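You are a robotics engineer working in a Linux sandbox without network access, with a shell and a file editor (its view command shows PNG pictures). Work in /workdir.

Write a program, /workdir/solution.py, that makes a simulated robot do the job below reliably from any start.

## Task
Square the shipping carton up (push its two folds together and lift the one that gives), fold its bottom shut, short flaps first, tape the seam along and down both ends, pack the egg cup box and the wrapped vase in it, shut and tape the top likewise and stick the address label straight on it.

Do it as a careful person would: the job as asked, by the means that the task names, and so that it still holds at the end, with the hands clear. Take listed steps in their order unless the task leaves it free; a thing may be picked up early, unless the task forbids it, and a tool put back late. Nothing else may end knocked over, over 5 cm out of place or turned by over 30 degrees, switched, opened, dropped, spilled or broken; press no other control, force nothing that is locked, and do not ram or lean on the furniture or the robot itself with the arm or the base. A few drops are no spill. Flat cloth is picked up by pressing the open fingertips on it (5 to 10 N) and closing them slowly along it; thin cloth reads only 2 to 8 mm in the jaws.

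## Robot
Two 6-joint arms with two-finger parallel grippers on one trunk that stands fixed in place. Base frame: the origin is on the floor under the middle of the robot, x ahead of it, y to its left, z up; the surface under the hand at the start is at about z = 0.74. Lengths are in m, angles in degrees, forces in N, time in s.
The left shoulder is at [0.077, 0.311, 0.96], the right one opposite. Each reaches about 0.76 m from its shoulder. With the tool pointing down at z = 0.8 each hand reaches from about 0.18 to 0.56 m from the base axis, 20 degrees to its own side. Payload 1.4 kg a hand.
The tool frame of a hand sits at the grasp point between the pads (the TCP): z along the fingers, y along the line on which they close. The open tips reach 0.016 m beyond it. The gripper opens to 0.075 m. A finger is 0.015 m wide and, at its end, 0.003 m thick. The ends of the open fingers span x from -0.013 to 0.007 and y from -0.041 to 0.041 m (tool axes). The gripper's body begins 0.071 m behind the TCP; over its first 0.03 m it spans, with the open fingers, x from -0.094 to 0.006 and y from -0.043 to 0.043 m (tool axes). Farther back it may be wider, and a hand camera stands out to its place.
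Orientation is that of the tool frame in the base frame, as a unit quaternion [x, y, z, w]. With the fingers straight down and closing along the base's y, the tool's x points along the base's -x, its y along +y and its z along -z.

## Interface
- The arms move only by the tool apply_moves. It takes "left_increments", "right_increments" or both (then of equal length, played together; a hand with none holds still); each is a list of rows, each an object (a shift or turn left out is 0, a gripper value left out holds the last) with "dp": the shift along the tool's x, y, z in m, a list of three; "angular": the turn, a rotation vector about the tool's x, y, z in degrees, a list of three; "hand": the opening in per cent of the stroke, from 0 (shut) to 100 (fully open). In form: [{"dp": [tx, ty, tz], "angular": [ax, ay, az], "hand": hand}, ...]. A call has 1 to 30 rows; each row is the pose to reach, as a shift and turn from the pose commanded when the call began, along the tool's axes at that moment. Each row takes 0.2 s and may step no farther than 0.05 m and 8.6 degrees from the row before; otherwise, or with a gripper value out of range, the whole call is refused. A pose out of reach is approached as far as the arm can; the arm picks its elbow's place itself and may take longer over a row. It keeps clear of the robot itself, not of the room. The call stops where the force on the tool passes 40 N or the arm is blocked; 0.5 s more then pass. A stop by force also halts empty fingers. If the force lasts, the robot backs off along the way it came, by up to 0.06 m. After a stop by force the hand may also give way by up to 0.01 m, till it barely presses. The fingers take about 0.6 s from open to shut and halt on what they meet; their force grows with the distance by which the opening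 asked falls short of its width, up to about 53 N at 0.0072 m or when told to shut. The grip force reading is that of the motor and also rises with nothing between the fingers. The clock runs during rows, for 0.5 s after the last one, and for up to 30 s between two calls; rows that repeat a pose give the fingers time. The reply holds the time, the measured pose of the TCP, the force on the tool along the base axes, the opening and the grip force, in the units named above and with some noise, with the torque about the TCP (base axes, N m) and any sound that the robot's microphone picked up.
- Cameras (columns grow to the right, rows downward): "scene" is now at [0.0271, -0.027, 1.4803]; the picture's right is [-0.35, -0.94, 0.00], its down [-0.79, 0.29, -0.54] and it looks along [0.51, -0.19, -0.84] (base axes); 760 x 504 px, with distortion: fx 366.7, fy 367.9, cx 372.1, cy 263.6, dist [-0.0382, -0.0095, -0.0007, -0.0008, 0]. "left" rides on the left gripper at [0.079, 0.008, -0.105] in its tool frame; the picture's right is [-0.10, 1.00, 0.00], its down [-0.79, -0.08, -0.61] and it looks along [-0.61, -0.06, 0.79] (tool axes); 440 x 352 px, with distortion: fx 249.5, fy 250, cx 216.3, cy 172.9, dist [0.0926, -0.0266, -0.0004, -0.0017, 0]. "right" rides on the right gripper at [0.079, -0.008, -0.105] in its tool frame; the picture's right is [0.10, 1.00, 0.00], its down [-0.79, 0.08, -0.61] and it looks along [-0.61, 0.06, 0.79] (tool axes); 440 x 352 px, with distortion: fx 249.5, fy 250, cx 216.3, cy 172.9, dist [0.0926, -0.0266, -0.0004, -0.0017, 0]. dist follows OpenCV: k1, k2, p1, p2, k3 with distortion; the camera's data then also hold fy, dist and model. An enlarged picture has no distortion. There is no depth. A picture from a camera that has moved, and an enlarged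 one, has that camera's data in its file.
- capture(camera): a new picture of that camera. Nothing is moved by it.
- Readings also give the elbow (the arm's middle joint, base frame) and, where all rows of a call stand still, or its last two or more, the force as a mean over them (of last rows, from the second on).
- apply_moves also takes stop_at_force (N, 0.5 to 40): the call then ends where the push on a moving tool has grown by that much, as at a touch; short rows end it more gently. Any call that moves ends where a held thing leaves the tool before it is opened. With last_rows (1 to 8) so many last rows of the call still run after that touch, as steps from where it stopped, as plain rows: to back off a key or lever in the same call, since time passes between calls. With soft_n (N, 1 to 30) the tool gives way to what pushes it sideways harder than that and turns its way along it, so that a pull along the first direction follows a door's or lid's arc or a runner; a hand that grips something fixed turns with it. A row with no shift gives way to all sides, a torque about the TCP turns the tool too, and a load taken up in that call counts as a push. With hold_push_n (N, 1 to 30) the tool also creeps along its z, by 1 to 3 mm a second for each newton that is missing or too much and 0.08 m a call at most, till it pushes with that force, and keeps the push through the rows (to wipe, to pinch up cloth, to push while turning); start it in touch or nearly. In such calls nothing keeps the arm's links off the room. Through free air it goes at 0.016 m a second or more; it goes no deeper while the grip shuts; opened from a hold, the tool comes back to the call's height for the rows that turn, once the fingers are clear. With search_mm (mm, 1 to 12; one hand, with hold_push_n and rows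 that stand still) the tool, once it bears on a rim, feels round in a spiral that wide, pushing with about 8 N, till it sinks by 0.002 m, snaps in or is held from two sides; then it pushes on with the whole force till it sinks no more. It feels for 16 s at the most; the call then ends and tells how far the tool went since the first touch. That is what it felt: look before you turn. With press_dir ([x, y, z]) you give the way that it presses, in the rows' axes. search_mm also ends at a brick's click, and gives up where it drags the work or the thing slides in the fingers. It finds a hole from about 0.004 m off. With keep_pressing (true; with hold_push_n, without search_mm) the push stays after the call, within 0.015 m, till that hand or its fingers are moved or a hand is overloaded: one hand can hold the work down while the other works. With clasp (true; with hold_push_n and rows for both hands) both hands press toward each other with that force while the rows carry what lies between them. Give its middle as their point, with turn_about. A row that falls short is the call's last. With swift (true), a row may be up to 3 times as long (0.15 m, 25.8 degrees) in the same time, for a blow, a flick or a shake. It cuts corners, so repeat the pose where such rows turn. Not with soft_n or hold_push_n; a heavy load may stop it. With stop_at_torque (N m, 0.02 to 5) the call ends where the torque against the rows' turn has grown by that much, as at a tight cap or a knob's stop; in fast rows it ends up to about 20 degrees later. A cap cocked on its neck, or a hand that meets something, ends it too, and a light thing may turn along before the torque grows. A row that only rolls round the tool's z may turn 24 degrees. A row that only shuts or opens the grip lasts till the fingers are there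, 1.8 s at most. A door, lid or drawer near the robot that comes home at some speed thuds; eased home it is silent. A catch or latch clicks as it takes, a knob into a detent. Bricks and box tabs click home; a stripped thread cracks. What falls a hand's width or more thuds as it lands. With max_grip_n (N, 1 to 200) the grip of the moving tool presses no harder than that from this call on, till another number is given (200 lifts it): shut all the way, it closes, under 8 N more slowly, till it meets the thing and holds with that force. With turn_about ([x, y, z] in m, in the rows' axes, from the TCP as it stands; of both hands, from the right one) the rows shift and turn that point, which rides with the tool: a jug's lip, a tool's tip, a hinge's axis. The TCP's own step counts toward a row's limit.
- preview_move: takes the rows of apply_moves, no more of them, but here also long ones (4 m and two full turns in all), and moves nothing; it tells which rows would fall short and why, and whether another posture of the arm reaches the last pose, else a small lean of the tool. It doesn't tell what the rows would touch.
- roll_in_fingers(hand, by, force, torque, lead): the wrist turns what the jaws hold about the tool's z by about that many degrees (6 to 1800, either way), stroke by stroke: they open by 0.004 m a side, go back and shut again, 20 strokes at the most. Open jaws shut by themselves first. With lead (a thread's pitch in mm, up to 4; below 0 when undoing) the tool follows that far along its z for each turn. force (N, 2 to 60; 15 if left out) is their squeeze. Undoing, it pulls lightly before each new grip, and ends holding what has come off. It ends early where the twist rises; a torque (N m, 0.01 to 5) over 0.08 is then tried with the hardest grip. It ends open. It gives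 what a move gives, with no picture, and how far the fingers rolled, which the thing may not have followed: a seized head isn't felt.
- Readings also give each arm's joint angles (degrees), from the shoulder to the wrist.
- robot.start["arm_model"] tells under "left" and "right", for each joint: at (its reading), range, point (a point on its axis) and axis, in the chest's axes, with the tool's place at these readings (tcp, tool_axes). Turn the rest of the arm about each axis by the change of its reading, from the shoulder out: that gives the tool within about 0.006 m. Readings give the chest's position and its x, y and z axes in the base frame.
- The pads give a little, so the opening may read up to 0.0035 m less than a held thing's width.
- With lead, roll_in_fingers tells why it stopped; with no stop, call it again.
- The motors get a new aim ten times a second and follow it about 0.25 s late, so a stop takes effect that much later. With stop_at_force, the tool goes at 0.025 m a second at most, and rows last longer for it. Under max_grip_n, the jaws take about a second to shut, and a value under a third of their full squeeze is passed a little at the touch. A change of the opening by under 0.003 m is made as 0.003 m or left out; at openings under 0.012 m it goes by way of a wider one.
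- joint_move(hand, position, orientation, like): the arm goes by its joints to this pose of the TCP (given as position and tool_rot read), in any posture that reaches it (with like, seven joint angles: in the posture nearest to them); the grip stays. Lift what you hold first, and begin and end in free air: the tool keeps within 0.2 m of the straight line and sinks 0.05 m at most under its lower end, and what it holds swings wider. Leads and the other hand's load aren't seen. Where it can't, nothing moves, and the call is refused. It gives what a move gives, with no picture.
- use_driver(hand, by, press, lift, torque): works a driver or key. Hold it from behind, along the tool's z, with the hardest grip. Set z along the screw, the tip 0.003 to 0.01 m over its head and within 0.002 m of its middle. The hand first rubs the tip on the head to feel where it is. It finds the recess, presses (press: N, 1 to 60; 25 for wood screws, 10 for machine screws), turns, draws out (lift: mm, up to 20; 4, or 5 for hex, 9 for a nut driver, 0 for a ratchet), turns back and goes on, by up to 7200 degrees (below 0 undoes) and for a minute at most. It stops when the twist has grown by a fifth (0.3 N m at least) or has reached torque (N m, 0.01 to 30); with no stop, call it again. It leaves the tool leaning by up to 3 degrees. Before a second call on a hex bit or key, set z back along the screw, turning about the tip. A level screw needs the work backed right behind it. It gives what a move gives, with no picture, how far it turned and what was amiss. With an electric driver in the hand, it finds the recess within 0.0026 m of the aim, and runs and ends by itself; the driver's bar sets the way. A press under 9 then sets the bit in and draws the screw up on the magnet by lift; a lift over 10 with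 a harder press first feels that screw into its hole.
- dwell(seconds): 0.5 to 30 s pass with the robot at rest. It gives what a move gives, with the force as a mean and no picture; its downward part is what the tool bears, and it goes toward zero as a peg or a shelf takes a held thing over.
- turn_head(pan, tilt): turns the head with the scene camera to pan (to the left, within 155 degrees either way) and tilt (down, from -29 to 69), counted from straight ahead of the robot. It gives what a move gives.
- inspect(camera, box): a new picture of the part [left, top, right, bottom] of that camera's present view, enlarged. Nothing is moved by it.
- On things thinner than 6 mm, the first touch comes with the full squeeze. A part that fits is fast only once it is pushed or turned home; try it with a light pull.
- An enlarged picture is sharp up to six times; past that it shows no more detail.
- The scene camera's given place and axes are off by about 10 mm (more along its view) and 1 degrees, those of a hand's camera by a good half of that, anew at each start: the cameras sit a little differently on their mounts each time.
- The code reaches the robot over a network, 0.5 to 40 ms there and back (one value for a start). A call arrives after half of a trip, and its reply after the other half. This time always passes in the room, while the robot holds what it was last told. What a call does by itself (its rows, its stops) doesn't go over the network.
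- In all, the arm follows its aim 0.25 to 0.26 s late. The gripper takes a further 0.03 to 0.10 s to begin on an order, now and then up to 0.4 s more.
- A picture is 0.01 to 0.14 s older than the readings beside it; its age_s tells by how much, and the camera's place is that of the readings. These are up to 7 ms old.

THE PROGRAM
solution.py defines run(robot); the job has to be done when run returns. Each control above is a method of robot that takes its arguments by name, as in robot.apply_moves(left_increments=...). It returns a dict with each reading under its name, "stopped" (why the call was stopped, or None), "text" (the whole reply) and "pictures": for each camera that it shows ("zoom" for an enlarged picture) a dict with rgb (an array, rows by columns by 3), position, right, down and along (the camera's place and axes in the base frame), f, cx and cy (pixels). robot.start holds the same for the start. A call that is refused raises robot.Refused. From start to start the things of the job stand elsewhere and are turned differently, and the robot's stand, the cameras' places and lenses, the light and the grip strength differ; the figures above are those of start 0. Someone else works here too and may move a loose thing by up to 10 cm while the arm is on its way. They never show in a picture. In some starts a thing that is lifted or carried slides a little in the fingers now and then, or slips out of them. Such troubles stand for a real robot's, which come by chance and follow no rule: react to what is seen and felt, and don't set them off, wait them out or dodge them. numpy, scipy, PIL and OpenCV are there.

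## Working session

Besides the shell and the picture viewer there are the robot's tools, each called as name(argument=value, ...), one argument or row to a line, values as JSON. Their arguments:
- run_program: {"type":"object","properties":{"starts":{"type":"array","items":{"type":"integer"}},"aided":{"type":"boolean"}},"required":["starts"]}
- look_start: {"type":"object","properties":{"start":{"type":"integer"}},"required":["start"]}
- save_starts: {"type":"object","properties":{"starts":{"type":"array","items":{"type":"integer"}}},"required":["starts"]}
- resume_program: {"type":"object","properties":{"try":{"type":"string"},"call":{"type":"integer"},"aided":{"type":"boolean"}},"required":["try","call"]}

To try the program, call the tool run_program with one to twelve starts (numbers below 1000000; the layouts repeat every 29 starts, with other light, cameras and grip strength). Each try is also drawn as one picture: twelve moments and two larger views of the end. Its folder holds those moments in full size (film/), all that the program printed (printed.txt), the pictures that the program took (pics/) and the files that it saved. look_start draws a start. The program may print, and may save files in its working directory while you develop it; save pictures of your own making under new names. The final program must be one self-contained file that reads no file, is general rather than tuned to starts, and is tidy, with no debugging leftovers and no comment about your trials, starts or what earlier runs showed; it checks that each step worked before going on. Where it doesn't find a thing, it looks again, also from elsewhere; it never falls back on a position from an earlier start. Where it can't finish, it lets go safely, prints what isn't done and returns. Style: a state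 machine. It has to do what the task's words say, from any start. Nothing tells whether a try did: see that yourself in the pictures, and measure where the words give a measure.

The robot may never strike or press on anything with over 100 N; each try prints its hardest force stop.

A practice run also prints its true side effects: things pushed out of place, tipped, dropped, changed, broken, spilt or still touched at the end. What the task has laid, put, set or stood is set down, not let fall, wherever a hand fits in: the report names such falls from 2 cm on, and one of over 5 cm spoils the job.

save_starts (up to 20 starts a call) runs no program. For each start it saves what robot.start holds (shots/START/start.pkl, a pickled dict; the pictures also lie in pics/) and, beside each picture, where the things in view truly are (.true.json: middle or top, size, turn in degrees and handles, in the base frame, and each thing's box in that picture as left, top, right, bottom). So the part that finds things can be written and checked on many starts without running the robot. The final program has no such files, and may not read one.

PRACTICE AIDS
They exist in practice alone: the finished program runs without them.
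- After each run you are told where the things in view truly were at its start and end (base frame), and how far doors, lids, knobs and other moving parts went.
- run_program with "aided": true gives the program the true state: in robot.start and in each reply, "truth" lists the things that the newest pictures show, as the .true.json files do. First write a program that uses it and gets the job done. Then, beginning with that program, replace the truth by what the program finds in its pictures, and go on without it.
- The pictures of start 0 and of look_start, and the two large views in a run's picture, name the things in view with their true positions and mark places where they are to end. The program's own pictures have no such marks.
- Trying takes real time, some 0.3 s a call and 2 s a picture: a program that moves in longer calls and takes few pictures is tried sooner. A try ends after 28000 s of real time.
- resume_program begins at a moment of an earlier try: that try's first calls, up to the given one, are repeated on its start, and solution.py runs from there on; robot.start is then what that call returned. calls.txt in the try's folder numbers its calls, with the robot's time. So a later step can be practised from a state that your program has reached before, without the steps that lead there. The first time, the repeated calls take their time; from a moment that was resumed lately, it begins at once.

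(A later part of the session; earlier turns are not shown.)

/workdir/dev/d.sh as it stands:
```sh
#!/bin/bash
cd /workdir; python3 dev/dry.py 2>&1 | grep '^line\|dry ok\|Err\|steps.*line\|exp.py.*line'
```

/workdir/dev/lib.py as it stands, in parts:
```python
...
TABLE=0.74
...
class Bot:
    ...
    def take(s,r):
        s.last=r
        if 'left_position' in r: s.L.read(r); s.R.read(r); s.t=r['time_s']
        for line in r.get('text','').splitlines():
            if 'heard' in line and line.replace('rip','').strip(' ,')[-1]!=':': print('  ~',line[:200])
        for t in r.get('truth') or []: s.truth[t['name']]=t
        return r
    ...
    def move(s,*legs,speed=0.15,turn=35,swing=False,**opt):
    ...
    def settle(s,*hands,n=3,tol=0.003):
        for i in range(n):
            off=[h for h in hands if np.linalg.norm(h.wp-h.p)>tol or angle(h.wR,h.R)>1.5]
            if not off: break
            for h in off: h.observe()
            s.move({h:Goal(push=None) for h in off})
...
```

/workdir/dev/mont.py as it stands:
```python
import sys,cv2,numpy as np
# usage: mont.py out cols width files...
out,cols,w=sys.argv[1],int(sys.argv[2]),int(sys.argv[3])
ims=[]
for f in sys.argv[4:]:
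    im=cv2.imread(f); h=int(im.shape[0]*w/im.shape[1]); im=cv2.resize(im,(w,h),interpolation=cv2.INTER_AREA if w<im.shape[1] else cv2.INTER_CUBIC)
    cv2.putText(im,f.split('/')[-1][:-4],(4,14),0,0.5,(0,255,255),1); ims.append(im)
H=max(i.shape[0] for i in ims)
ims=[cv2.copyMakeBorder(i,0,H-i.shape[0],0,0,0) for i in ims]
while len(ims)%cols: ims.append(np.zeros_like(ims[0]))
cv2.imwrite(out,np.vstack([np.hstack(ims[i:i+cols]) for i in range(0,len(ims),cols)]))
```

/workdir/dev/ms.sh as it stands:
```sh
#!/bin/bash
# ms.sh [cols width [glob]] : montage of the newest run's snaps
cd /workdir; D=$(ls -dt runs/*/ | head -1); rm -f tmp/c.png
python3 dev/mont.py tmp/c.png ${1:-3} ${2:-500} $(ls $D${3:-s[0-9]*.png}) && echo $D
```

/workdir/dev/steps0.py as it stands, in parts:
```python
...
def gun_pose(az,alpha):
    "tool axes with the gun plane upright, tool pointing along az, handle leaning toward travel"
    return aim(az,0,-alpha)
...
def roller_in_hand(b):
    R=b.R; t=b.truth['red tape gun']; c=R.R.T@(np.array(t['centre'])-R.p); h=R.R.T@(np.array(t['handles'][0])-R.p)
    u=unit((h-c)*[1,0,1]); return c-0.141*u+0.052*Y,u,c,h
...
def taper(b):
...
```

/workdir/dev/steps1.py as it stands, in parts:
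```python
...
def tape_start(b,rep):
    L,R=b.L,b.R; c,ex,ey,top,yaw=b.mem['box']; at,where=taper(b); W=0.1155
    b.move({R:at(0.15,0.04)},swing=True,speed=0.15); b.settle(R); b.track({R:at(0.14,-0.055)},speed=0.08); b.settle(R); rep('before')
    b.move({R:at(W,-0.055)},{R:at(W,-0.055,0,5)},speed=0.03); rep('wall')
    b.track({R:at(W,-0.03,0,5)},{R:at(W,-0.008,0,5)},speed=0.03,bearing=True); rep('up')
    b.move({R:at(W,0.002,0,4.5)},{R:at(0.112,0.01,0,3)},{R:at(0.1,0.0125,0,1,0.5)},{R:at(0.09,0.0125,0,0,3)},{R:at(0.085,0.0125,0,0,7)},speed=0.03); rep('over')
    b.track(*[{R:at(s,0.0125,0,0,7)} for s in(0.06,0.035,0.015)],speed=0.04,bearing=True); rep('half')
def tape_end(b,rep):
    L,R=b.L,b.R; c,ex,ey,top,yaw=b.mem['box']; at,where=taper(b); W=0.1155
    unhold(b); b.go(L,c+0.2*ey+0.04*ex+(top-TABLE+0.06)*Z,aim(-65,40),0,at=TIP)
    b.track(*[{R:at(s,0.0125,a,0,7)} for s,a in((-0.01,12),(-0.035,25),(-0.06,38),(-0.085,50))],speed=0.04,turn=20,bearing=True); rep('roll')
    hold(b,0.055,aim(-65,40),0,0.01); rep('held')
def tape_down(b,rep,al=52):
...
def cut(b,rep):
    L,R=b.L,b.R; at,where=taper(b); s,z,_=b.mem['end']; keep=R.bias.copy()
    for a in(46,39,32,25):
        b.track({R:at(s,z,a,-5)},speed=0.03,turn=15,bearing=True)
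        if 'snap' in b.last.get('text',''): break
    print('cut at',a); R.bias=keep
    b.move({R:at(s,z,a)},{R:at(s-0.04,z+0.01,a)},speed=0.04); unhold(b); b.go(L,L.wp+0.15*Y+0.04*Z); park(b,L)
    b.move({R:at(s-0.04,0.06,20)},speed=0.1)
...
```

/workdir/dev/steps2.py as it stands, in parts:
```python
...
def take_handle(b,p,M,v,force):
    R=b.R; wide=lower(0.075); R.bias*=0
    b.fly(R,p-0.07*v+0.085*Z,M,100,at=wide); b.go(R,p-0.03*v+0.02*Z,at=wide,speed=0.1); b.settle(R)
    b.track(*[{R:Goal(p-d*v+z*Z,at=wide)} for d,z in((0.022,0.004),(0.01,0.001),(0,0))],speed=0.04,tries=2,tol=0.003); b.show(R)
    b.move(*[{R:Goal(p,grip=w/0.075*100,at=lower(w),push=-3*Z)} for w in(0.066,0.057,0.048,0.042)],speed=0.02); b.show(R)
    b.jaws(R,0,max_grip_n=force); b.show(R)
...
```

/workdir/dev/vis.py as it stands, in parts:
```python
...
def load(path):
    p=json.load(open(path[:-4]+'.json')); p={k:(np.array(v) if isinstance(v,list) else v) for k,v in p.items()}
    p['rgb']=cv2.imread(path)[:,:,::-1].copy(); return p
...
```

View /workdir/tmp/c.png

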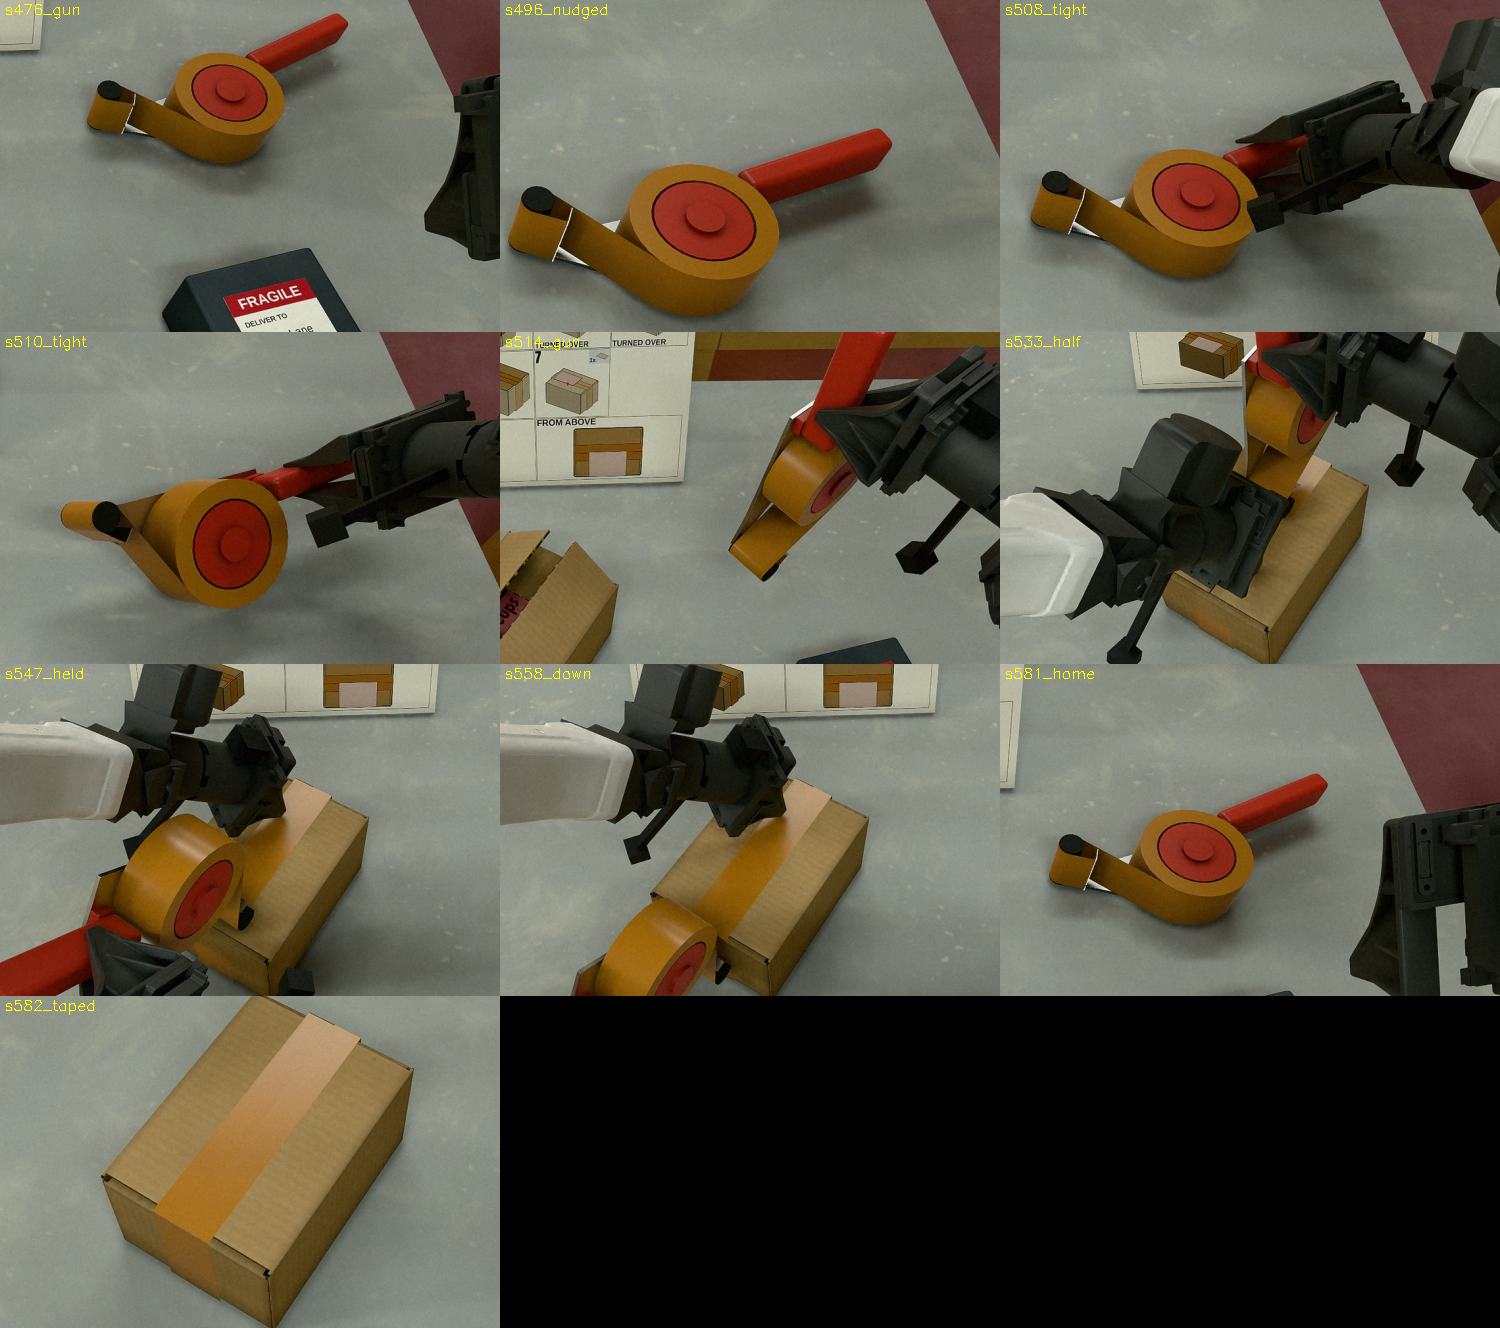

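```bash
cd /workdir
grep -n "heard" runs/0[56]*_start0/printed.txt | head -30; sed -n 40,110p runs/074_start0/calls.txt | cut -c1-150 | tail -75
```

```text
runs/055_start0/printed.txt:2:  ~ heard: rip, rip
runs/055_start0/printed.txt:5:  ~ heard: rip
runs/056_start0/printed.txt:3:  ~ heard: rip
runs/056_start0/printed.txt:4:  ~ heard: rip, rip
runs/056_start0/printed.txt:5:  ~ heard: rip
runs/056_start0/printed.txt:7:  ~ heard: rip
runs/056_start0/printed.txt:14:  ~ heard: snap
runs/057_start0/printed.txt:3:  ~ heard: rip
runs/057_start0/printed.txt:4:  ~ heard: rip
runs/057_start0/printed.txt:5:  ~ heard: rip
runs/057_start0/printed.txt:6:  ~ heard: rip
runs/057_start0/printed.txt:8:  ~ heard: rip
runs/057_start0/printed.txt:18:  ~ heard: snap
runs/059_start0/printed.txt:9:  ~ heard: rip
runs/059_start0/printed.txt:11:  ~ heard: rip, rip
runs/059_start0/printed.txt:13:  ~ heard: rip
runs/059_start0/printed.txt:14:  ~ heard: rip
runs/059_start0/printed.txt:17:  ~ heard: rip
runs/059_start0/printed.txt:18:  ~ heard: rip
runs/059_start0/printed.txt:19:  ~ heard: rip, rip
runs/059_start0/printed.txt:20:  ~ heard: rip
runs/059_start0/printed.txt:23:  ~ heard: rip
runs/060_start0/printed.txt:1:  ~ heard: rip
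runs/060_start0/printed.txt:2:  ~ heard: rip
runs/060_start0/printed.txt:3:  ~ heard: rip, rip
runs/060_start0/printed.txt:4:  ~ heard: rip
runs/060_start0/printed.txt:11:  ~ heard: rip
runs/060_start0/printed.txt:17:  ~ heard: snap
runs/061_start0/printed.txt:4:  ~ heard: rip
runs/061_start0/printed.txt:9:  ~ heard: rip
40 63.2 s dwell
41 64.4 s apply_moves
42 66.5 s apply_moves
43 66.6 s inspect
44 67.7 s apply_moves
45 70.0 s apply_moves
46 71.6 s apply_moves
47 72.3 s apply_moves
48 73.4 s dwell
49 74.2 s apply_moves
50 75.3 s dwell
51 76.2 s apply_moves
52 77.3 s dwell
53 78.1 s apply_moves
54 79.2 s dwell
55 81.7 s apply_moves
56 81.7 s inspect
57 82.9 s apply_moves
58 85.2 s apply_moves
59 86.8 s apply_moves
60 87.5 s apply_moves
61 88.6 s dwell
62 89.3 s apply_moves
63 90.5 s dwell
64 91.4 s apply_moves
65 92.4 s apply_moves
66 93.8 s apply_moves
67 93.8 s inspect
68 95.2 s apply_moves
69 96.5 s apply_moves
70 96.5 s inspect
71 97.9 s apply_moves
72 99.0 s apply_moves
73 99.0 s inspect
74 104.0 s apply_moves
75 104.0 s inspect
76 124.5 s dwell
77 124.7 s inspect
78 126.5 s apply_moves
79 127.6 s apply_moves
80 129.8 s apply_moves
81 131.1 s apply_moves
82 133.4 s apply_moves
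83 134.9 s apply_moves
84 136.3 s apply_moves
85 137.6 s apply_moves
86 139.2 s apply_moves
87 139.2 s inspect
88 142.1 s apply_moves
89 143.2 s apply_moves
90 144.0 s apply_moves
91 144.7 s apply_moves
92 145.8 s apply_moves
93 146.8 s apply_moves
94 148.3 s apply_moves
95 148.4 s inspect
96 151.1 s apply_moves
97 151.2 s inspect
98 152.9 s apply_moves
99 152.9 s inspect
100 155.7 s apply_moves
101 158.1 s apply_moves
102 158.1 s inspect
103 160.9 s apply_moves
104 164.7 s apply_moves
105 165.8 s apply_moves
106 166.9 s apply_moves
107 169.7 s apply_moves
108 170.8 s apply_moves
109 170.8 s inspect
110 173.9 s apply_moves
```

View /workdir/runs/074_start0/s582_taped.png

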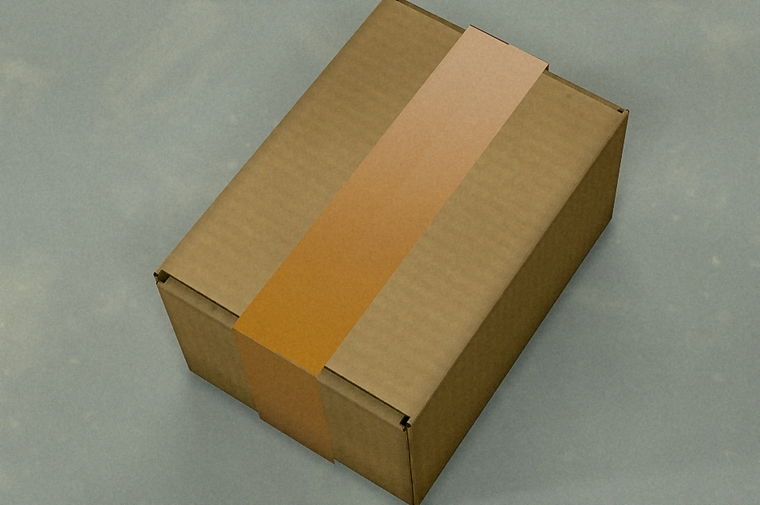

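```bash
cd /workdir; sed -i "s/print('  ~',line\[:200\])/print('  ~',s.n,line[:200])/" dev/lib.py; cat > dev/exp.py <<'E'
from steps2 import *
def run(robot):
    b=Bot(robot,'/workdir/runs/074_start0/gun.state'); L,R=b.L,b.R
    at,where=taper(b); c,ex,ey,top,yaw=b.mem['box']
    def rep(t):
        b.snap(t,c+0.12*ex*(1 if t in('before','wall','up','over','half') else -1)+0.11*Z,0.25); d=R.at(roller_in_hand(b)[0])-c; u=R.R@roller_in_hand(b)[1]
        print(b.n,t,*where(),'true',np.round([d@ex,d[2]+TABLE-top,d@ey],3),'lean',round(np.degrees(np.arctan2(-u@ex,u[2]))),R.pushing().round(1))
    tape_start(b,rep); tape_end(b,rep); tape_down(b,rep)
E
dev/d.sh
```

```text
dry ok
```

resume_program(
  try="074_start0",
  call=519,
  aided=true,
)

```text
start 0: the program ran to its end; ended at 841 s after 40 calls; force stops 0; side effects: pot carton right is still touched; pot carton left is still touched; pot carton left top is still touched; parcel gun is still touched; picture: runs/075_start0/film.png
truly, at the start (base frame, m): shipping carton middle [0.418, -0.008, 0.742], turned -100.0 degrees; egg cup box middle [0.435, 0.176, 0.763], turned -57.0 degrees; shipping carton inside top [0.372, 0.001, 0.813], turned -100.0 degrees; wrapped vase middle [0.605, 0.137, 0.762], turned 7.0 degrees; address label middle [0.317, -0.351, 0.815], turned -76.0 degrees; shipping carton back bottom flap middle [0.305, -0.129, 0.751], turned to 0.0 degrees (shut 90.0, open 0.0); shipping carton back wall middle [0.393, -0.146, 0.751], turned to 178.0 degrees (shut 90.0, open 0.0); shipping carton front bottom flap middle [0.331, 0.008, 0.742], turned to 0.0 degrees (shut 90.0, open 0.0); shipping carton left bottom flap middle [0.34, 0.037, 0.748], turned to 0.0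 degrees (shut 90.0, open 0.0); shipping carton back top flap middle [0.48, -0.162, 0.751], turned to 0.0 degrees (shut 90.0, open 0.0); label feeder middle [0.342, -0.344, 0.777], turned -76.0 degrees; shipping carton left wall middle [0.424, 0.022, 0.748], turned to 2.0 degrees (shut 90.0, open 0.0); shipping carton front top flap middle [0.506, -0.024, 0.742], turned to 0.0 degrees (shut 90.0, open 0.0); shipping carton left top flap middle [0.507, 0.006, 0.748], turned to 0.0 degrees (shut 90.0, open 0.0); red tape gun middle [0.593, -0.413, 0.769], turned 114.0 degrees
truly, at the end (base frame, m): shipping carton middle [0.262, 0.104, 0.795], turned 172.0 degrees; egg cup box middle [0.293, 0.196, 0.769], turned -10.0 degrees; address label middle [0.317, -0.351, 0.815], turned -76.0 degrees; red tape gun middle [0.279, 0.108, 0.945], turned -45.0 degrees; shipping carton front top flap middle [0.266, 0.133, 0.87], turned to 52.9 degrees (shut 90.0, open 0.0); shipping carton back top flap middle [0.277, 0.219, 0.869], turned to 53.2 degrees (shut 90.0, open 0.0); shipping carton right top flap middle [0.206, 0.184, 0.846], turned to 87.3 degrees (shut 90.0, open 0.0); shipping carton left wall middle [0.372, 0.162, 0.795], turned to 89.6 degrees (shut 90.0, open 0.0); shipping carton left top flap middle [0.337, 0.167, 0.846], turned to 87.2 degrees (shut 90.0, open 0.0); shipping carton right wall middle [0.17, 0.189, 0.795], turned to 89.6 degrees (shut 90.0, open 0.0); shipping carton back wall middle [0.28, 0.247, 0.795], turned to 90.4 degrees (shut 90.0, open 0.0); leaflet middle [0.8, 0.016, 0.873], turned -88.0 degrees; label feeder middle [0.342, -0.344, 0.777], turned -76.0 degrees
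truly, parts that move: shipping carton back bottom flap turns from 90 (shut) to 0 (open) degrees: 0 at the start, 0 to 90 on the way, 90 at the end; shipping carton back wall turns from 90 (shut) to 0 (open) degrees: 178 at the start, 90.4 to 178 on the way, 90.4 at the end; shipping carton front bottom flap turns from 90 (shut) to 0 (open) degrees: 0 at the start, 0 to 0 on the way, 0 at the end; shipping carton left bottom flap turns from 90 (shut) to 0 (open) degrees: 0 at the start, 0 to 89.7 on the way, 89.7 at the end; shipping carton back top flap turns from 90 (shut) to 0 (open) degrees: 0 at the start, 0 to 90.3 on the way, 53.2 at the end; shipping carton left wall turns from 90 (shut) to 0 (open) degrees: 2 at the start, 2 to 89.6 on the way, 89.6 at the end; shipping carton front top flap turns from 90 (shut) to 0 (open) degrees: 0 at the start, 0 to 90.3 on the way, 52.9 at the end; shipping carton left top flap turns from 90 (shut) to 0 (open) degrees: 0 at the start, 0 to 90 on the way, 87.2 at the end
524 before [ 0.143 -0.054  0.003] [ 0. -1.  0.] true [ 0.139 -0.053  0.009] lean 0 [ 0.7  0.1 -0.6]
526 wall [ 0.105 -0.06   0.001] [0. 1. 1.] true [ 0.103 -0.06   0.006] lean -1 [-4.4  1.  -2.5]
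  ~ 527 heard: rip, snap, rip
529 up [ 0.105 -0.012 -0.003] [0. 2. 1.] true [ 0.103 -0.013  0.003] lean -1 [-4.4  0.8 -2.8]
531 over [ 0.105 -0.008 -0.017] [-3.  0. -3.] true [ 0.106 -0.008 -0.014] lean 1 [-0.1  2.4 -4.9]
535 half [ 0.05  -0.011 -0.017] [-5. -1. -4.] true [ 0.065 -0.005 -0.017] lean 4 [-12.7   4.8  -4.8]
  ~ 539 heard: snap
543 roll [-0.07  -0.016 -0.03 ] [-6.  2. -2.] true [-0.061 -0.009 -0.036] lean 52 [-3.3  5.4 -2.5]
552 held [-0.089 -0.021 -0.027] [-5.  4. -1.] true [-0.081 -0.016 -0.033] lean 50 [ 0.1  8.4 -3.6]
555 drop [-0.086 -0.033 -0.016] [-3.  1. -2.] true [-0.078 -0.026 -0.037] lean 53 [-0.4 10.5 -2. ]
557 below [-0.084 -0.034  0.002] [ 2. -2. -2.] true [-0.08  -0.027 -0.04 ] lean 52 [ 1.1 10.2 -2.1]
559 turned [-0.075 -0.036  0.002] [ 1. -3. -2.] true [-0.073 -0.029 -0.039] lean 54 [ 1.7  5.3 -1.6]
climbed
```

```bash
cd /workdir; dev/ms.sh 3 500
```

```text
runs/075_start0/
```

View /workdir/tmp/c.png

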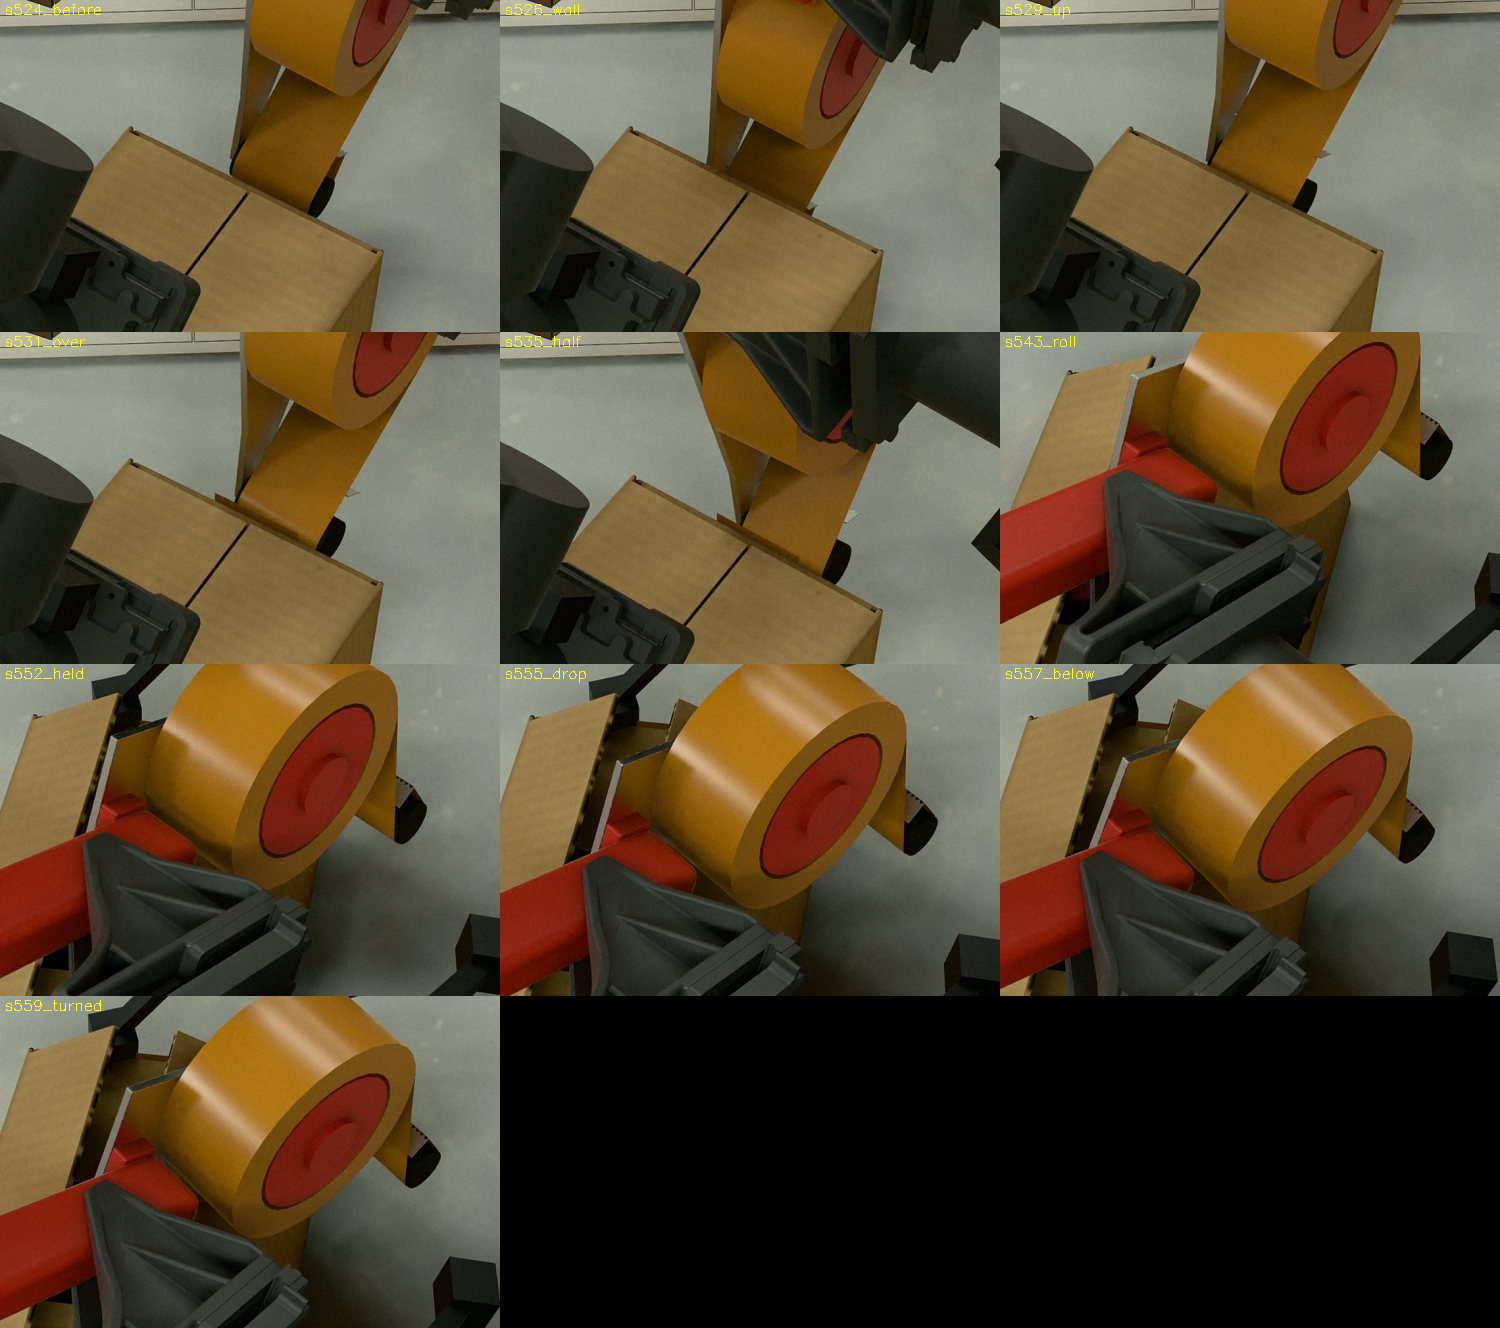

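```bash
cd /workdir; cat > dev/steps3.py <<'E'
from steps2 import *
def tape_start(b,rep,depth=0.05):
    L,R=b.L,b.R; c,ex,ey,top,yaw=b.mem['box']; at,where=taper(b); W=0.1155
    b.move({R:at(0.155,0.04)},swing=True,speed=0.15); b.settle(R); b.track({R:at(0.145,-depth)},speed=0.08); b.settle(R)
    b.move({R:at(W,-depth)},{R:at(W,-depth,0,4)},speed=0.03); wall=where()[0][0]
    b.track({R:at(wall,-depth,0,4.5)},bearing=True); rep('wall'); wall=where()[0][0]
    for z in np.r_[np.linspace(-depth,-0.012,4)[1:],np.arange(-0.007,0.04,0.005)]:
        b.track({R:at(wall,z,0,4.5)},speed=0.03,bearing=True); rep('up')
        if where()[0][0]<wall-0.008: break
    else: raise RuntimeError('no edge')
    s,z,_=where()[0]; s=min(s,wall-0.028); z=max(z,0.0125)
    b.move({R:at(s,z)},{R:at(s-0.003,z,0,0,3)},{R:at(s-0.008,z,0,0,7)},speed=0.03); rep('over')
    b.track(*[{R:at(k,z,0,0,7)} for k in np.linspace(s-0.008,0.015,4)[1:]],speed=0.04,bearing=True); rep('half')
def tape_down(b,rep,al=55,depth=0.068):
    L,R=b.L,b.R; c,ex,ey,top,yaw=b.mem['box']; at,where=taper(b)
    s,z0,_=where()[0]; z=z0
    b.move({R:at(s,z0,al,0,4)})
    while z>z0-0.009 and s>-0.16:
        s-=0.006; b.track({R:at(s,z0,al,0,4)},speed=0.03,bearing=True); z=where()[0][1]
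    s=where()[0][0]; rep('drop')
    b.move({R:at(s-0.003,z0-0.02,al,0,2)},{R:at(s-0.003,z0-0.03,al,-1,1)},speed=0.03); rep('below')
    b.move({R:at(s-0.003,z0-0.033,al,-4.5)},speed=0.03); rep('turned'); s,z,_=where()[0]
    if z>z0-0.02: print('climbed'); return
    for k in np.linspace(z,z0-0.0125-depth,5)[1:]: b.track({R:at(s,k,al+3,-5)},speed=0.03,bearing=True); rep('down')
    b.mem['end']=where()[0]
E
cat > dev/exp.py <<'E'
from steps3 import *
def run(robot):
    b=Bot(robot,'/workdir/runs/074_start0/gun.state'); L,R=b.L,b.R
    at,where=taper(b); c,ex,ey,top,yaw=b.mem['box']
    def rep(t):
        if t in('over','drop','turned'): b.snap(t,c+0.12*ex*(1 if t in('before','wall','up','over','half') else -1)+0.11*Z,0.25)
        print(b.n,t,*where())
    tape_start(b,rep); tape_end(b,rep); tape_down(b,rep); cut(b,rep); b.fly(R,[0.45,-0.3,1.08],gun_pose(30,0))
    b.snap('near',c-0.1*ex+0.05*Z,0.2)
    b.fly(L,c+0.2*ey+0.17*ex+0.13*Z,aim(-75,20)); b.hsnap('far','left')
E
dev/d.sh
```

```text
    exp.run(Fake()); print('dry ok')
  File "/workdir/dev/exp.py", line 8, in run
  File "/workdir/dev/steps3.py", line 10, in tape_start
    else: raise RuntimeError('no edge')
RuntimeError: no edge
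```

resume_program(
  try="074_start0",
  call=519,
  aided=true,
)

```text
start 0: the program ran to its end; ended at 869 s after 57 calls; force stops 0; side effects: parcel gun is still touched; picture: runs/076_start0/film.png
truly, at the start (base frame, m): shipping carton middle [0.418, -0.008, 0.742], turned -100.0 degrees; egg cup box middle [0.435, 0.176, 0.763], turned -57.0 degrees; shipping carton inside top [0.372, 0.001, 0.813], turned -100.0 degrees; wrapped vase middle [0.605, 0.137, 0.762], turned 7.0 degrees; address label middle [0.317, -0.351, 0.815], turned -76.0 degrees; shipping carton back bottom flap middle [0.305, -0.129, 0.751], turned to 0.0 degrees (shut 90.0, open 0.0); shipping carton back wall middle [0.393, -0.146, 0.751], turned to 178.0 degrees (shut 90.0, open 0.0); shipping carton front bottom flap middle [0.331, 0.008, 0.742], turned to 0.0 degrees (shut 90.0, open 0.0); shipping carton left bottom flap middle [0.34, 0.037, 0.748], turned to 0.0 degrees (shut 90.0, open 0.0); shipping carton back top flap middle [0.48, -0.162, 0.751], turned to 0.0 degrees (shut 90.0, open 0.0); label feeder middle [0.342, -0.344, 0.777], turned -76.0 degrees; shipping carton left wall middle [0.424, 0.022, 0.748], turned to 2.0 degrees (shut 90.0, open 0.0); shipping carton front top flap middle [0.506, -0.024, 0.742], turned to 0.0 degrees (shut 90.0, open 0.0); shipping carton left top flap middle [0.507, 0.006, 0.748], turned to 0.0 degrees (shut 90.0, open 0.0); red tape gun middle [0.593, -0.413, 0.769], turned 114.0 degrees
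truly, at the end (base frame, m): shipping carton middle [0.378, -0.024, 0.795], turned 148.0 degrees; address label middle [0.317, -0.351, 0.815], turned -76.0 degrees; red tape gun middle [0.456, -0.319, 1.026], turned -1.0 degrees; leaflet middle [0.8, 0.016, 0.873], turned -88.0 degrees; shipping carton back wall middle [0.454, 0.098, 0.795], turned to 90.4 degrees (shut 90.0, open 0.0); shipping carton left wall middle [0.502, -0.018, 0.795], turned to 89.6 degrees (shut 90.0, open 0.0); shipping carton left top flap middle [0.472, 0.001, 0.844], turned to 90.0 degrees (shut 90.0, open 0.0); shipping carton back top flap middle [0.435, 0.068, 0.848], turned to 90.3 degrees (shut 90.0, open 0.0); shipping carton front top flap middle [0.397, 0.006, 0.848], turned to 90.3 degrees (shut 90.0, open 0.0); shipping carton right top flap middle [0.36, 0.073, 0.844], turned to 90.0 degrees (shut 90.0, open 0.0); label feeder middle [0.342, -0.344, 0.777], turned -76.0 degrees; shipping carton right bottom flap middle [0.36, 0.073, 0.745], turned to 89.7 degrees (shut 90.0, open 0.0); shipping carton right wall middle [0.33, 0.092, 0.795], turned to 89.6 degrees (shut 90.0, open 0.0); round sponge middle [1.07, 0.24, 0.874]
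truly, parts that move: shipping carton back bottom flap turns from 90 (shut) to 0 (open) degrees: 0 at the start, 0 to 0 on the way, 0 at the end; shipping carton back wall turns from 90 (shut) to 0 (open) degrees: 178 at the start, 90.4 to 178 on the way, 90.4 at the end; shipping carton front bottom flap turns from 90 (shut) to 0 (open) degrees: 0 at the start, 0 to 0 on the way, 0 at the end; shipping carton left bottom flap turns from 90 (shut) to 0 (open) degrees: 0 at the start, 0 to 0 on the way, 0 at the end; shipping carton back top flap turns from 90 (shut) to 0 (open) degrees: 0 at the start, 0 to 90.3 on the way, 90.3 at the end; shipping carton left wall turns from 90 (shut) to 0 (open) degrees: 2 at the start, 2 to 89.6 on the way, 89.6 at the end; shipping carton front top flap turns from 90 (shut) to 0 (open) degrees: 0 at the start, 0 to 90.3 on the way, 90.3 at the end; shipping carton left top flap turns from 90 (shut) to 0 (open) degrees: 0 at the start, 0 to 90 on the way, 90 at the end
  ~ 525 heard: rip, snap, rip
525 wall [ 0.105 -0.05  -0.002] [0. 0. 0.]
526 up [ 0.104 -0.038 -0.002] [-0. -0. -0.]
527 up [ 0.104 -0.026 -0.001] [-0.  0. -0.]
528 up [ 0.104 -0.011 -0.   ] [-0. -0.  0.]
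529 up [ 0.104 -0.008 -0.   ] [-0.  0.  0.]
530 up [0.104 0.001 0.001] [ 0. -0.  0.]
531 up [0.068 0.016 0.001] [3. 4. 4.]
533 over [ 0.063  0.013 -0.006] [-1.  1. -1.]
536 half [ 0.014  0.012 -0.003] [-0.  1.  0.]
543 roll [-0.085  0.001 -0.008] [-2.  1. -0.]
549 held [-0.085  0.001 -0.008] [-2.  1. -0.]
557 drop [-0.121 -0.008 -0.006] [-1.  1.  0.]
558 below [-0.121 -0.025 -0.001] [-0. -0. -1.]
560 turned [-0.119 -0.023  0.   ] [ 0. -1. -1.]
561 down [-0.118 -0.032  0.002] [ 0. -1. -0.]
562 down [-0.118 -0.049 -0.001] [-1. -1.  0.]
563 down [-0.118 -0.063 -0.001] [-1. -1.  0.]
  ~ 564 heard: snap, rip
564 down [-0.119 -0.076  0.003] [-0. -1. -0.]
  ~ 566 heard: snap
cut at 39
```

```bash
cd /workdir; dev/ms.sh 3 600
```

```text
runs/076_start0/
```

View /workdir/tmp/c.png

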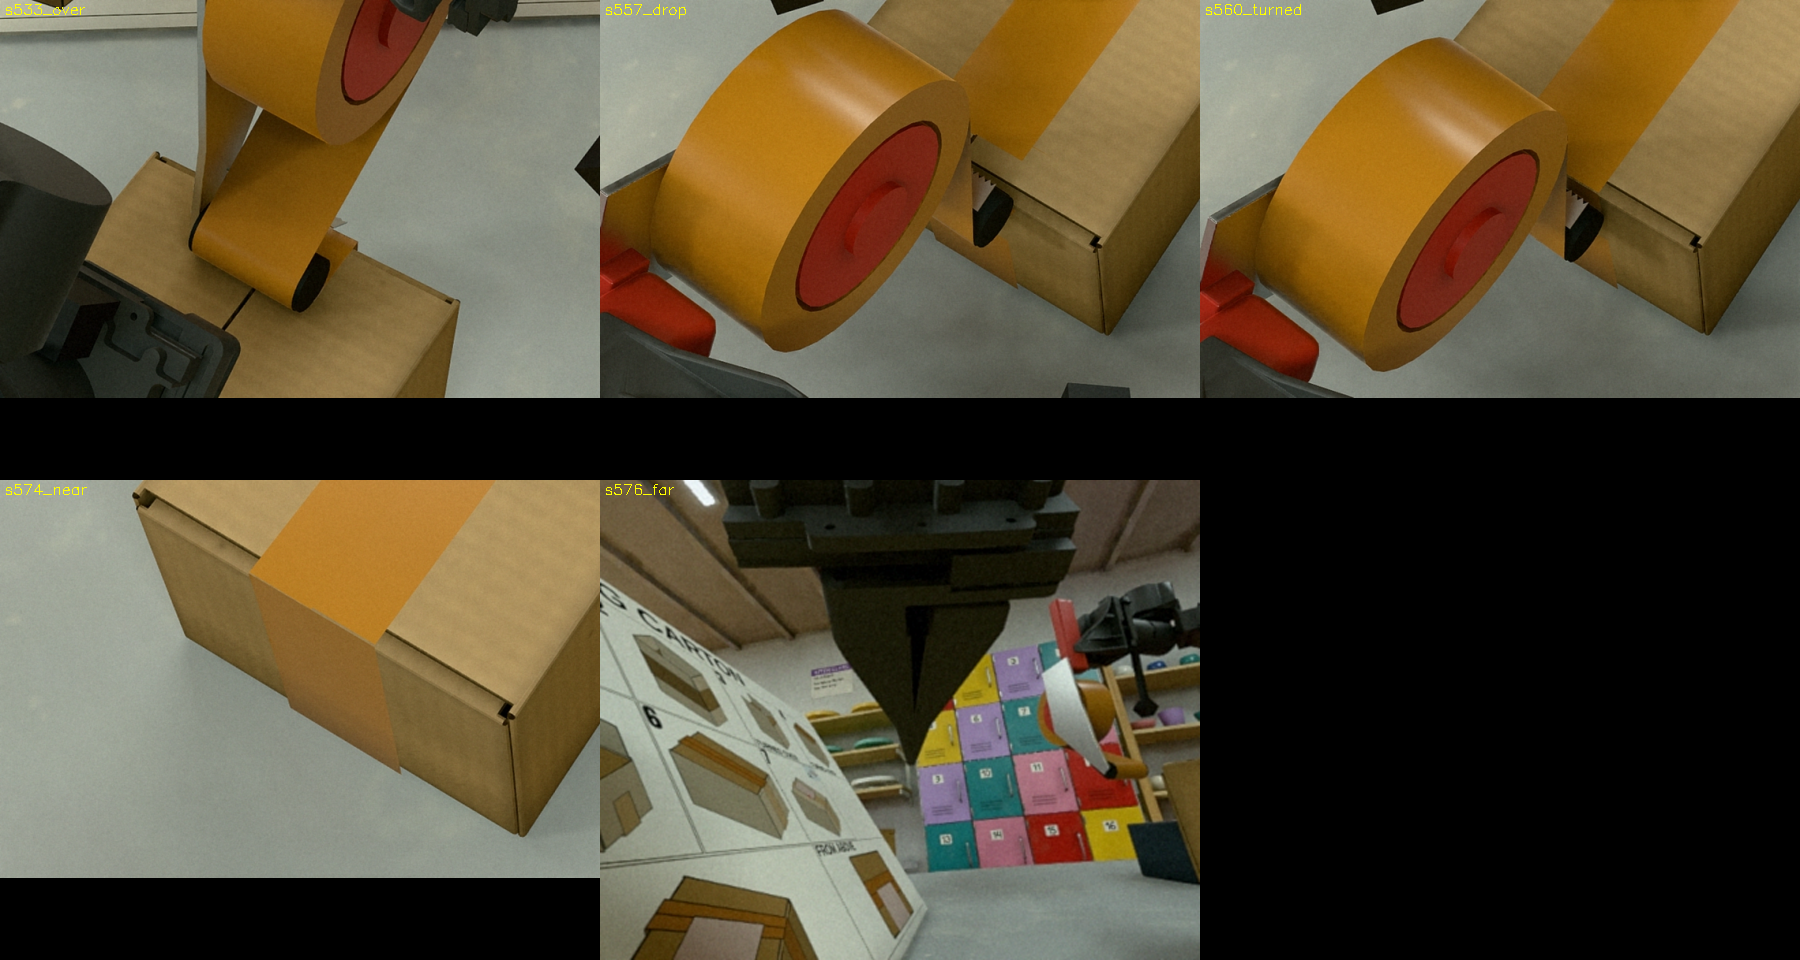

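```bash
cd /workdir; python3 - <<'E'
import cv2,numpy as np
a=cv2.imread('runs/076_start0/s574_near.png'); print(a.shape)
b=cv2.imread('runs/076_start0/s560_turned.png')
def f(x):
    lab=cv2.cvtColor(cv2.GaussianBlur(x,(0,0),1.2),cv2.COLOR_BGR2LAB).astype(np.float32)
    g=np.clip((lab[...,1]-128)*9,0,255).astype(np.uint8); return cv2.cvtColor(g,cv2.COLOR_GRAY2BGR)
A=cv2.resize(a[80:420,260:560],None,fx=2,fy=2,interpolation=cv2.INTER_CUBIC)
cv2.imwrite('tmp/c.png',np.hstack([A,f(A)]))
E
```

```text
(505, 760, 3)
```

View /workdir/tmp/c.png

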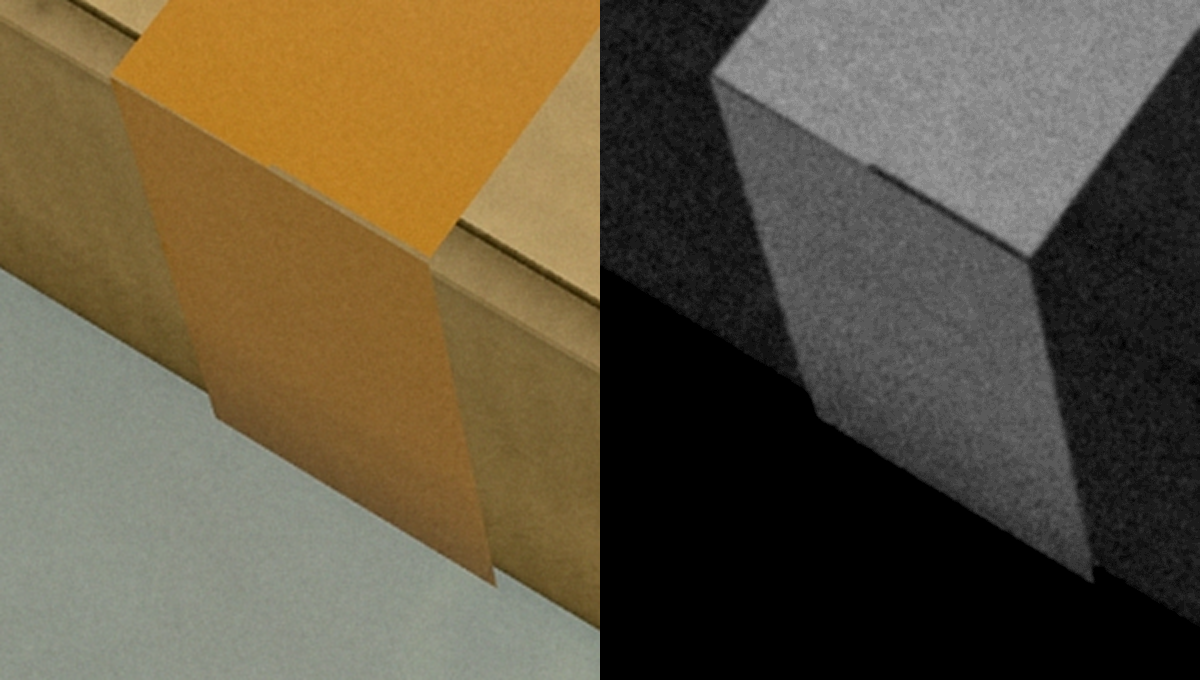

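```bash
cd /workdir
python3 - <<'E'
import json,numpy as np
for k in range(29):
    T={t['name']:t for t in json.load(open(f'shots/{k}/pics/000_scene.true.json'))['things']}
    f,l=T.get('label feeder'),T.get('address label')
    if k==0: print(f,l,sep='\n')
    if f and l:
        a=np.radians(f['yaw']); ex=np.array([np.cos(a),np.sin(a),0]); ey=np.array([-ex[1],ex[0],0]); d=np.array(l['centre'])-f['centre']
        print(k,f['centre'][:2],f['yaw'],f['size'],np.round([d@ex,d@ey],3),l['size'],l['centre'][2])
    else: print(k,f and f['centre'],l and l['centre'])
E
ls runs/004*/ runs/004*/pics runs/005*/pics | head -60
```

```text
{'name': 'label feeder', 'centre': [0.342, -0.344, 0.777], 'size': [0.12, 0.118, 0.075], 'yaw': -76.0, 'tilt': 0, 'foot_top_z': [0.74, 0.815], 'box': [425, 241, 503, 317]}
{'name': 'address label', 'centre': [0.317, -0.351, 0.815], 'size': [0.076, 0.114, 0.0], 'yaw': -76.0, 'tilt': 0, 'foot_top_z': [0.814, 0.816], 'box': [444, 252, 508, 310]}
0 [0.342, -0.344] -76.0 [0.12, 0.118, 0.075] [ 0.001 -0.026] [0.076, 0.114, 0.0] 0.815
1 [0.457, -0.309] -94.0 [0.12, 0.118, 0.075] [-0.    -0.026] [0.076, 0.114, 0.0] 0.815
2 [0.484, -0.274] -66.0 [0.12, 0.118, 0.075] [ 0.    -0.026] [0.076, 0.114, 0.0] 0.815
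3 [0.478, -0.253] -94.0 [0.12, 0.118, 0.075] [ 0.001 -0.026] [0.076, 0.114, 0.0] 0.815
4 [0.37, -0.268] -122.0 [0.12, 0.118, 0.075] [-0.    -0.026] [0.076, 0.114, 0.0] 0.815
5 [0.423, -0.286] -69.0 [0.12, 0.118, 0.075] [-0.    -0.026] [0.076, 0.114, 0.0] 0.815
6 [0.371, -0.349] -78.0 [0.12, 0.118, 0.075] [-0.001 -0.026] [0.076, 0.114, 0.0] 0.815
7 [0.408, -0.281] -101.0 [0.12, 0.118, 0.075] [-0.    -0.025] [0.076, 0.114, 0.0] 0.815
8 [0.54, -0.333] -97.0 [0.12, 0.118, 0.075] [-0.001 -0.026] [0.076, 0.114, 0.0] 0.815
9 [0.487, -0.336] -78.0 [0.12, 0.118, 0.075] [-0.    -0.025] [0.076, 0.114, 0.0] 0.815
10 [0.441, -0.279] -106.0 [0.12, 0.118, 0.075] [ 0.    -0.026] [0.076, 0.114, 0.0] 0.815
11 [0.393, -0.282] -110.0 [0.12, 0.118, 0.075] [ 0.    -0.027] [0.076, 0.114, 0.0] 0.815
12 [0.416, -0.269] -117.0 [0.12, 0.118, 0.075] [-0.    -0.026] [0.076, 0.114, 0.0] 0.815
13 [0.459, -0.293] -88.0 [0.12, 0.118, 0.075] [ 0.    -0.026] [0.076, 0.114, 0.0] 0.815
14 [0.455, -0.273] -58.0 [0.12, 0.118, 0.075] [-0.001 -0.026] [0.076, 0.114, 0.0] 0.815
15 [0.388, -0.319] -98.0 [0.12, 0.118, 0.075] [-0.    -0.026] [0.076, 0.114, 0.0] 0.815
16 [0.474, -0.342] -81.0 [0.12, 0.118, 0.075] [-0.    -0.026] [0.076, 0.114, 0.0] 0.815
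17 [0.473, -0.327] -109.0 [0.12, 0.118, 0.075] [-0.    -0.027] [0.076, 0.114, 0.0] 0.815
18 [0.411, -0.327] -94.0 [0.12, 0.118, 0.075] [ 0.001 -0.026] [0.076, 0.114, 0.0] 0.815
19 [0.396, -0.368] -108.0 [0.12, 0.118, 0.075] [ 0.    -0.026] [0.076, 0.114, 0.0] 0.815
20 [0.381, -0.333] -106.0 [0.12, 0.118, 0.075] [ 0.    -0.026] [0.076, 0.114, 0.0] 0.815
21 [0.376, -0.26] -73.0 [0.12, 0.118, 0.075] [ 0.001 -0.025] [0.076, 0.114, 0.0] 0.815
22 [0.507, -0.293] -92.0 [0.12, 0.118, 0.075] [-0.    -0.026] [0.076, 0.114, 0.0] 0.815
23 [0.523, -0.209] -84.0 [0.12, 0.118, 0.075] [ 0.    -0.025] [0.076, 0.114, 0.0] 0.815
24 [0.37, -0.283] -115.0 [0.12, 0.118, 0.075] [-0.    -0.025] [0.076, 0.114, 0.0] 0.815
25 [0.432, -0.332] -103.0 [0.12, 0.118, 0.075] [-0.    -0.026] [0.076, 0.114, 0.0] 0.815
26 [0.515, -0.227] -92.0 [0.12, 0.118, 0.075] [-0.    -0.026] [0.076, 0.114, 0.0] 0.815
27 [0.412, -0.262] -86.0 [0.12, 0.118, 0.075] [ 0.    -0.026] [0.076, 0.114, 0.0] 0.815
28 [0.372, -0.253] -71.0 [0.12, 0.118, 0.075] [-0.001 -0.026] [0.076, 0.114, 0.0] 0.815
runs/004_start0/:
calls.txt
film
film.png
pics
printed.txt
solution.py

runs/004_start0/pics:
000_left.json
000_left.png
000_right.json
000_right.png
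000_scene.json
000_scene.png
004_scene.json
004_scene.png
005_zoom.json
005_zoom.png
006_zoom.json
006_zoom.png
007_zoom.json
007_zoom.png
008_zoom.json
008_zoom.png
009_zoom.json
009_zoom.png
010_zoom.json
010_zoom.png
011_zoom.json
011_zoom.png
012_zoom.json
012_zoom.png

runs/005_start0/pics:
000_left.json
000_left.png
000_right.json
000_right.png
000_scene.json
000_scene.png
003_scene.json
003_scene.png
004_zoom.json
004_zoom.png
005_zoom.json
005_zoom.png
006_zoom.json
006_zoom.png
009_right.json
009_right.png
014_right.json
014_right.png
018_right.json
018_right.png
```

```bash
cd /workdir; cat > dev/exp.py <<'E'
from steps3 import *
def run(robot):
    b=Bot(robot,'/workdir/runs/074_start0/taped2.state'); L,R=b.L,b.R
    b.fly(R,[0.3,-0.55,1.05],aim(-40,55))
    b.snap('leaf',[0.77,-0.06,0.83],0.25)
    b.snap('feeder',[0.33,-0.35,0.8],0.25)
    b.fly(L,[0.30,-0.02,1.0],aim(-75,50)); b.go(L,[0.27,-0.2,0.87],aim(-80,45)); b.hzoom('side','left',[0.33,-0.35,0.79],0.2)
    b.go(L,[0.30,-0.02,1.0],aim(-75,50)); b.fly(L,[0.35,0.3,1.0],aim(0,50))
    b.fly(R,[0.62,-0.15,0.95],aim(20,40)); b.hzoom('leaf','right',[0.77,-0.06,0.83],0.2)
E
dev/d.sh
```

```text
dry ok
```

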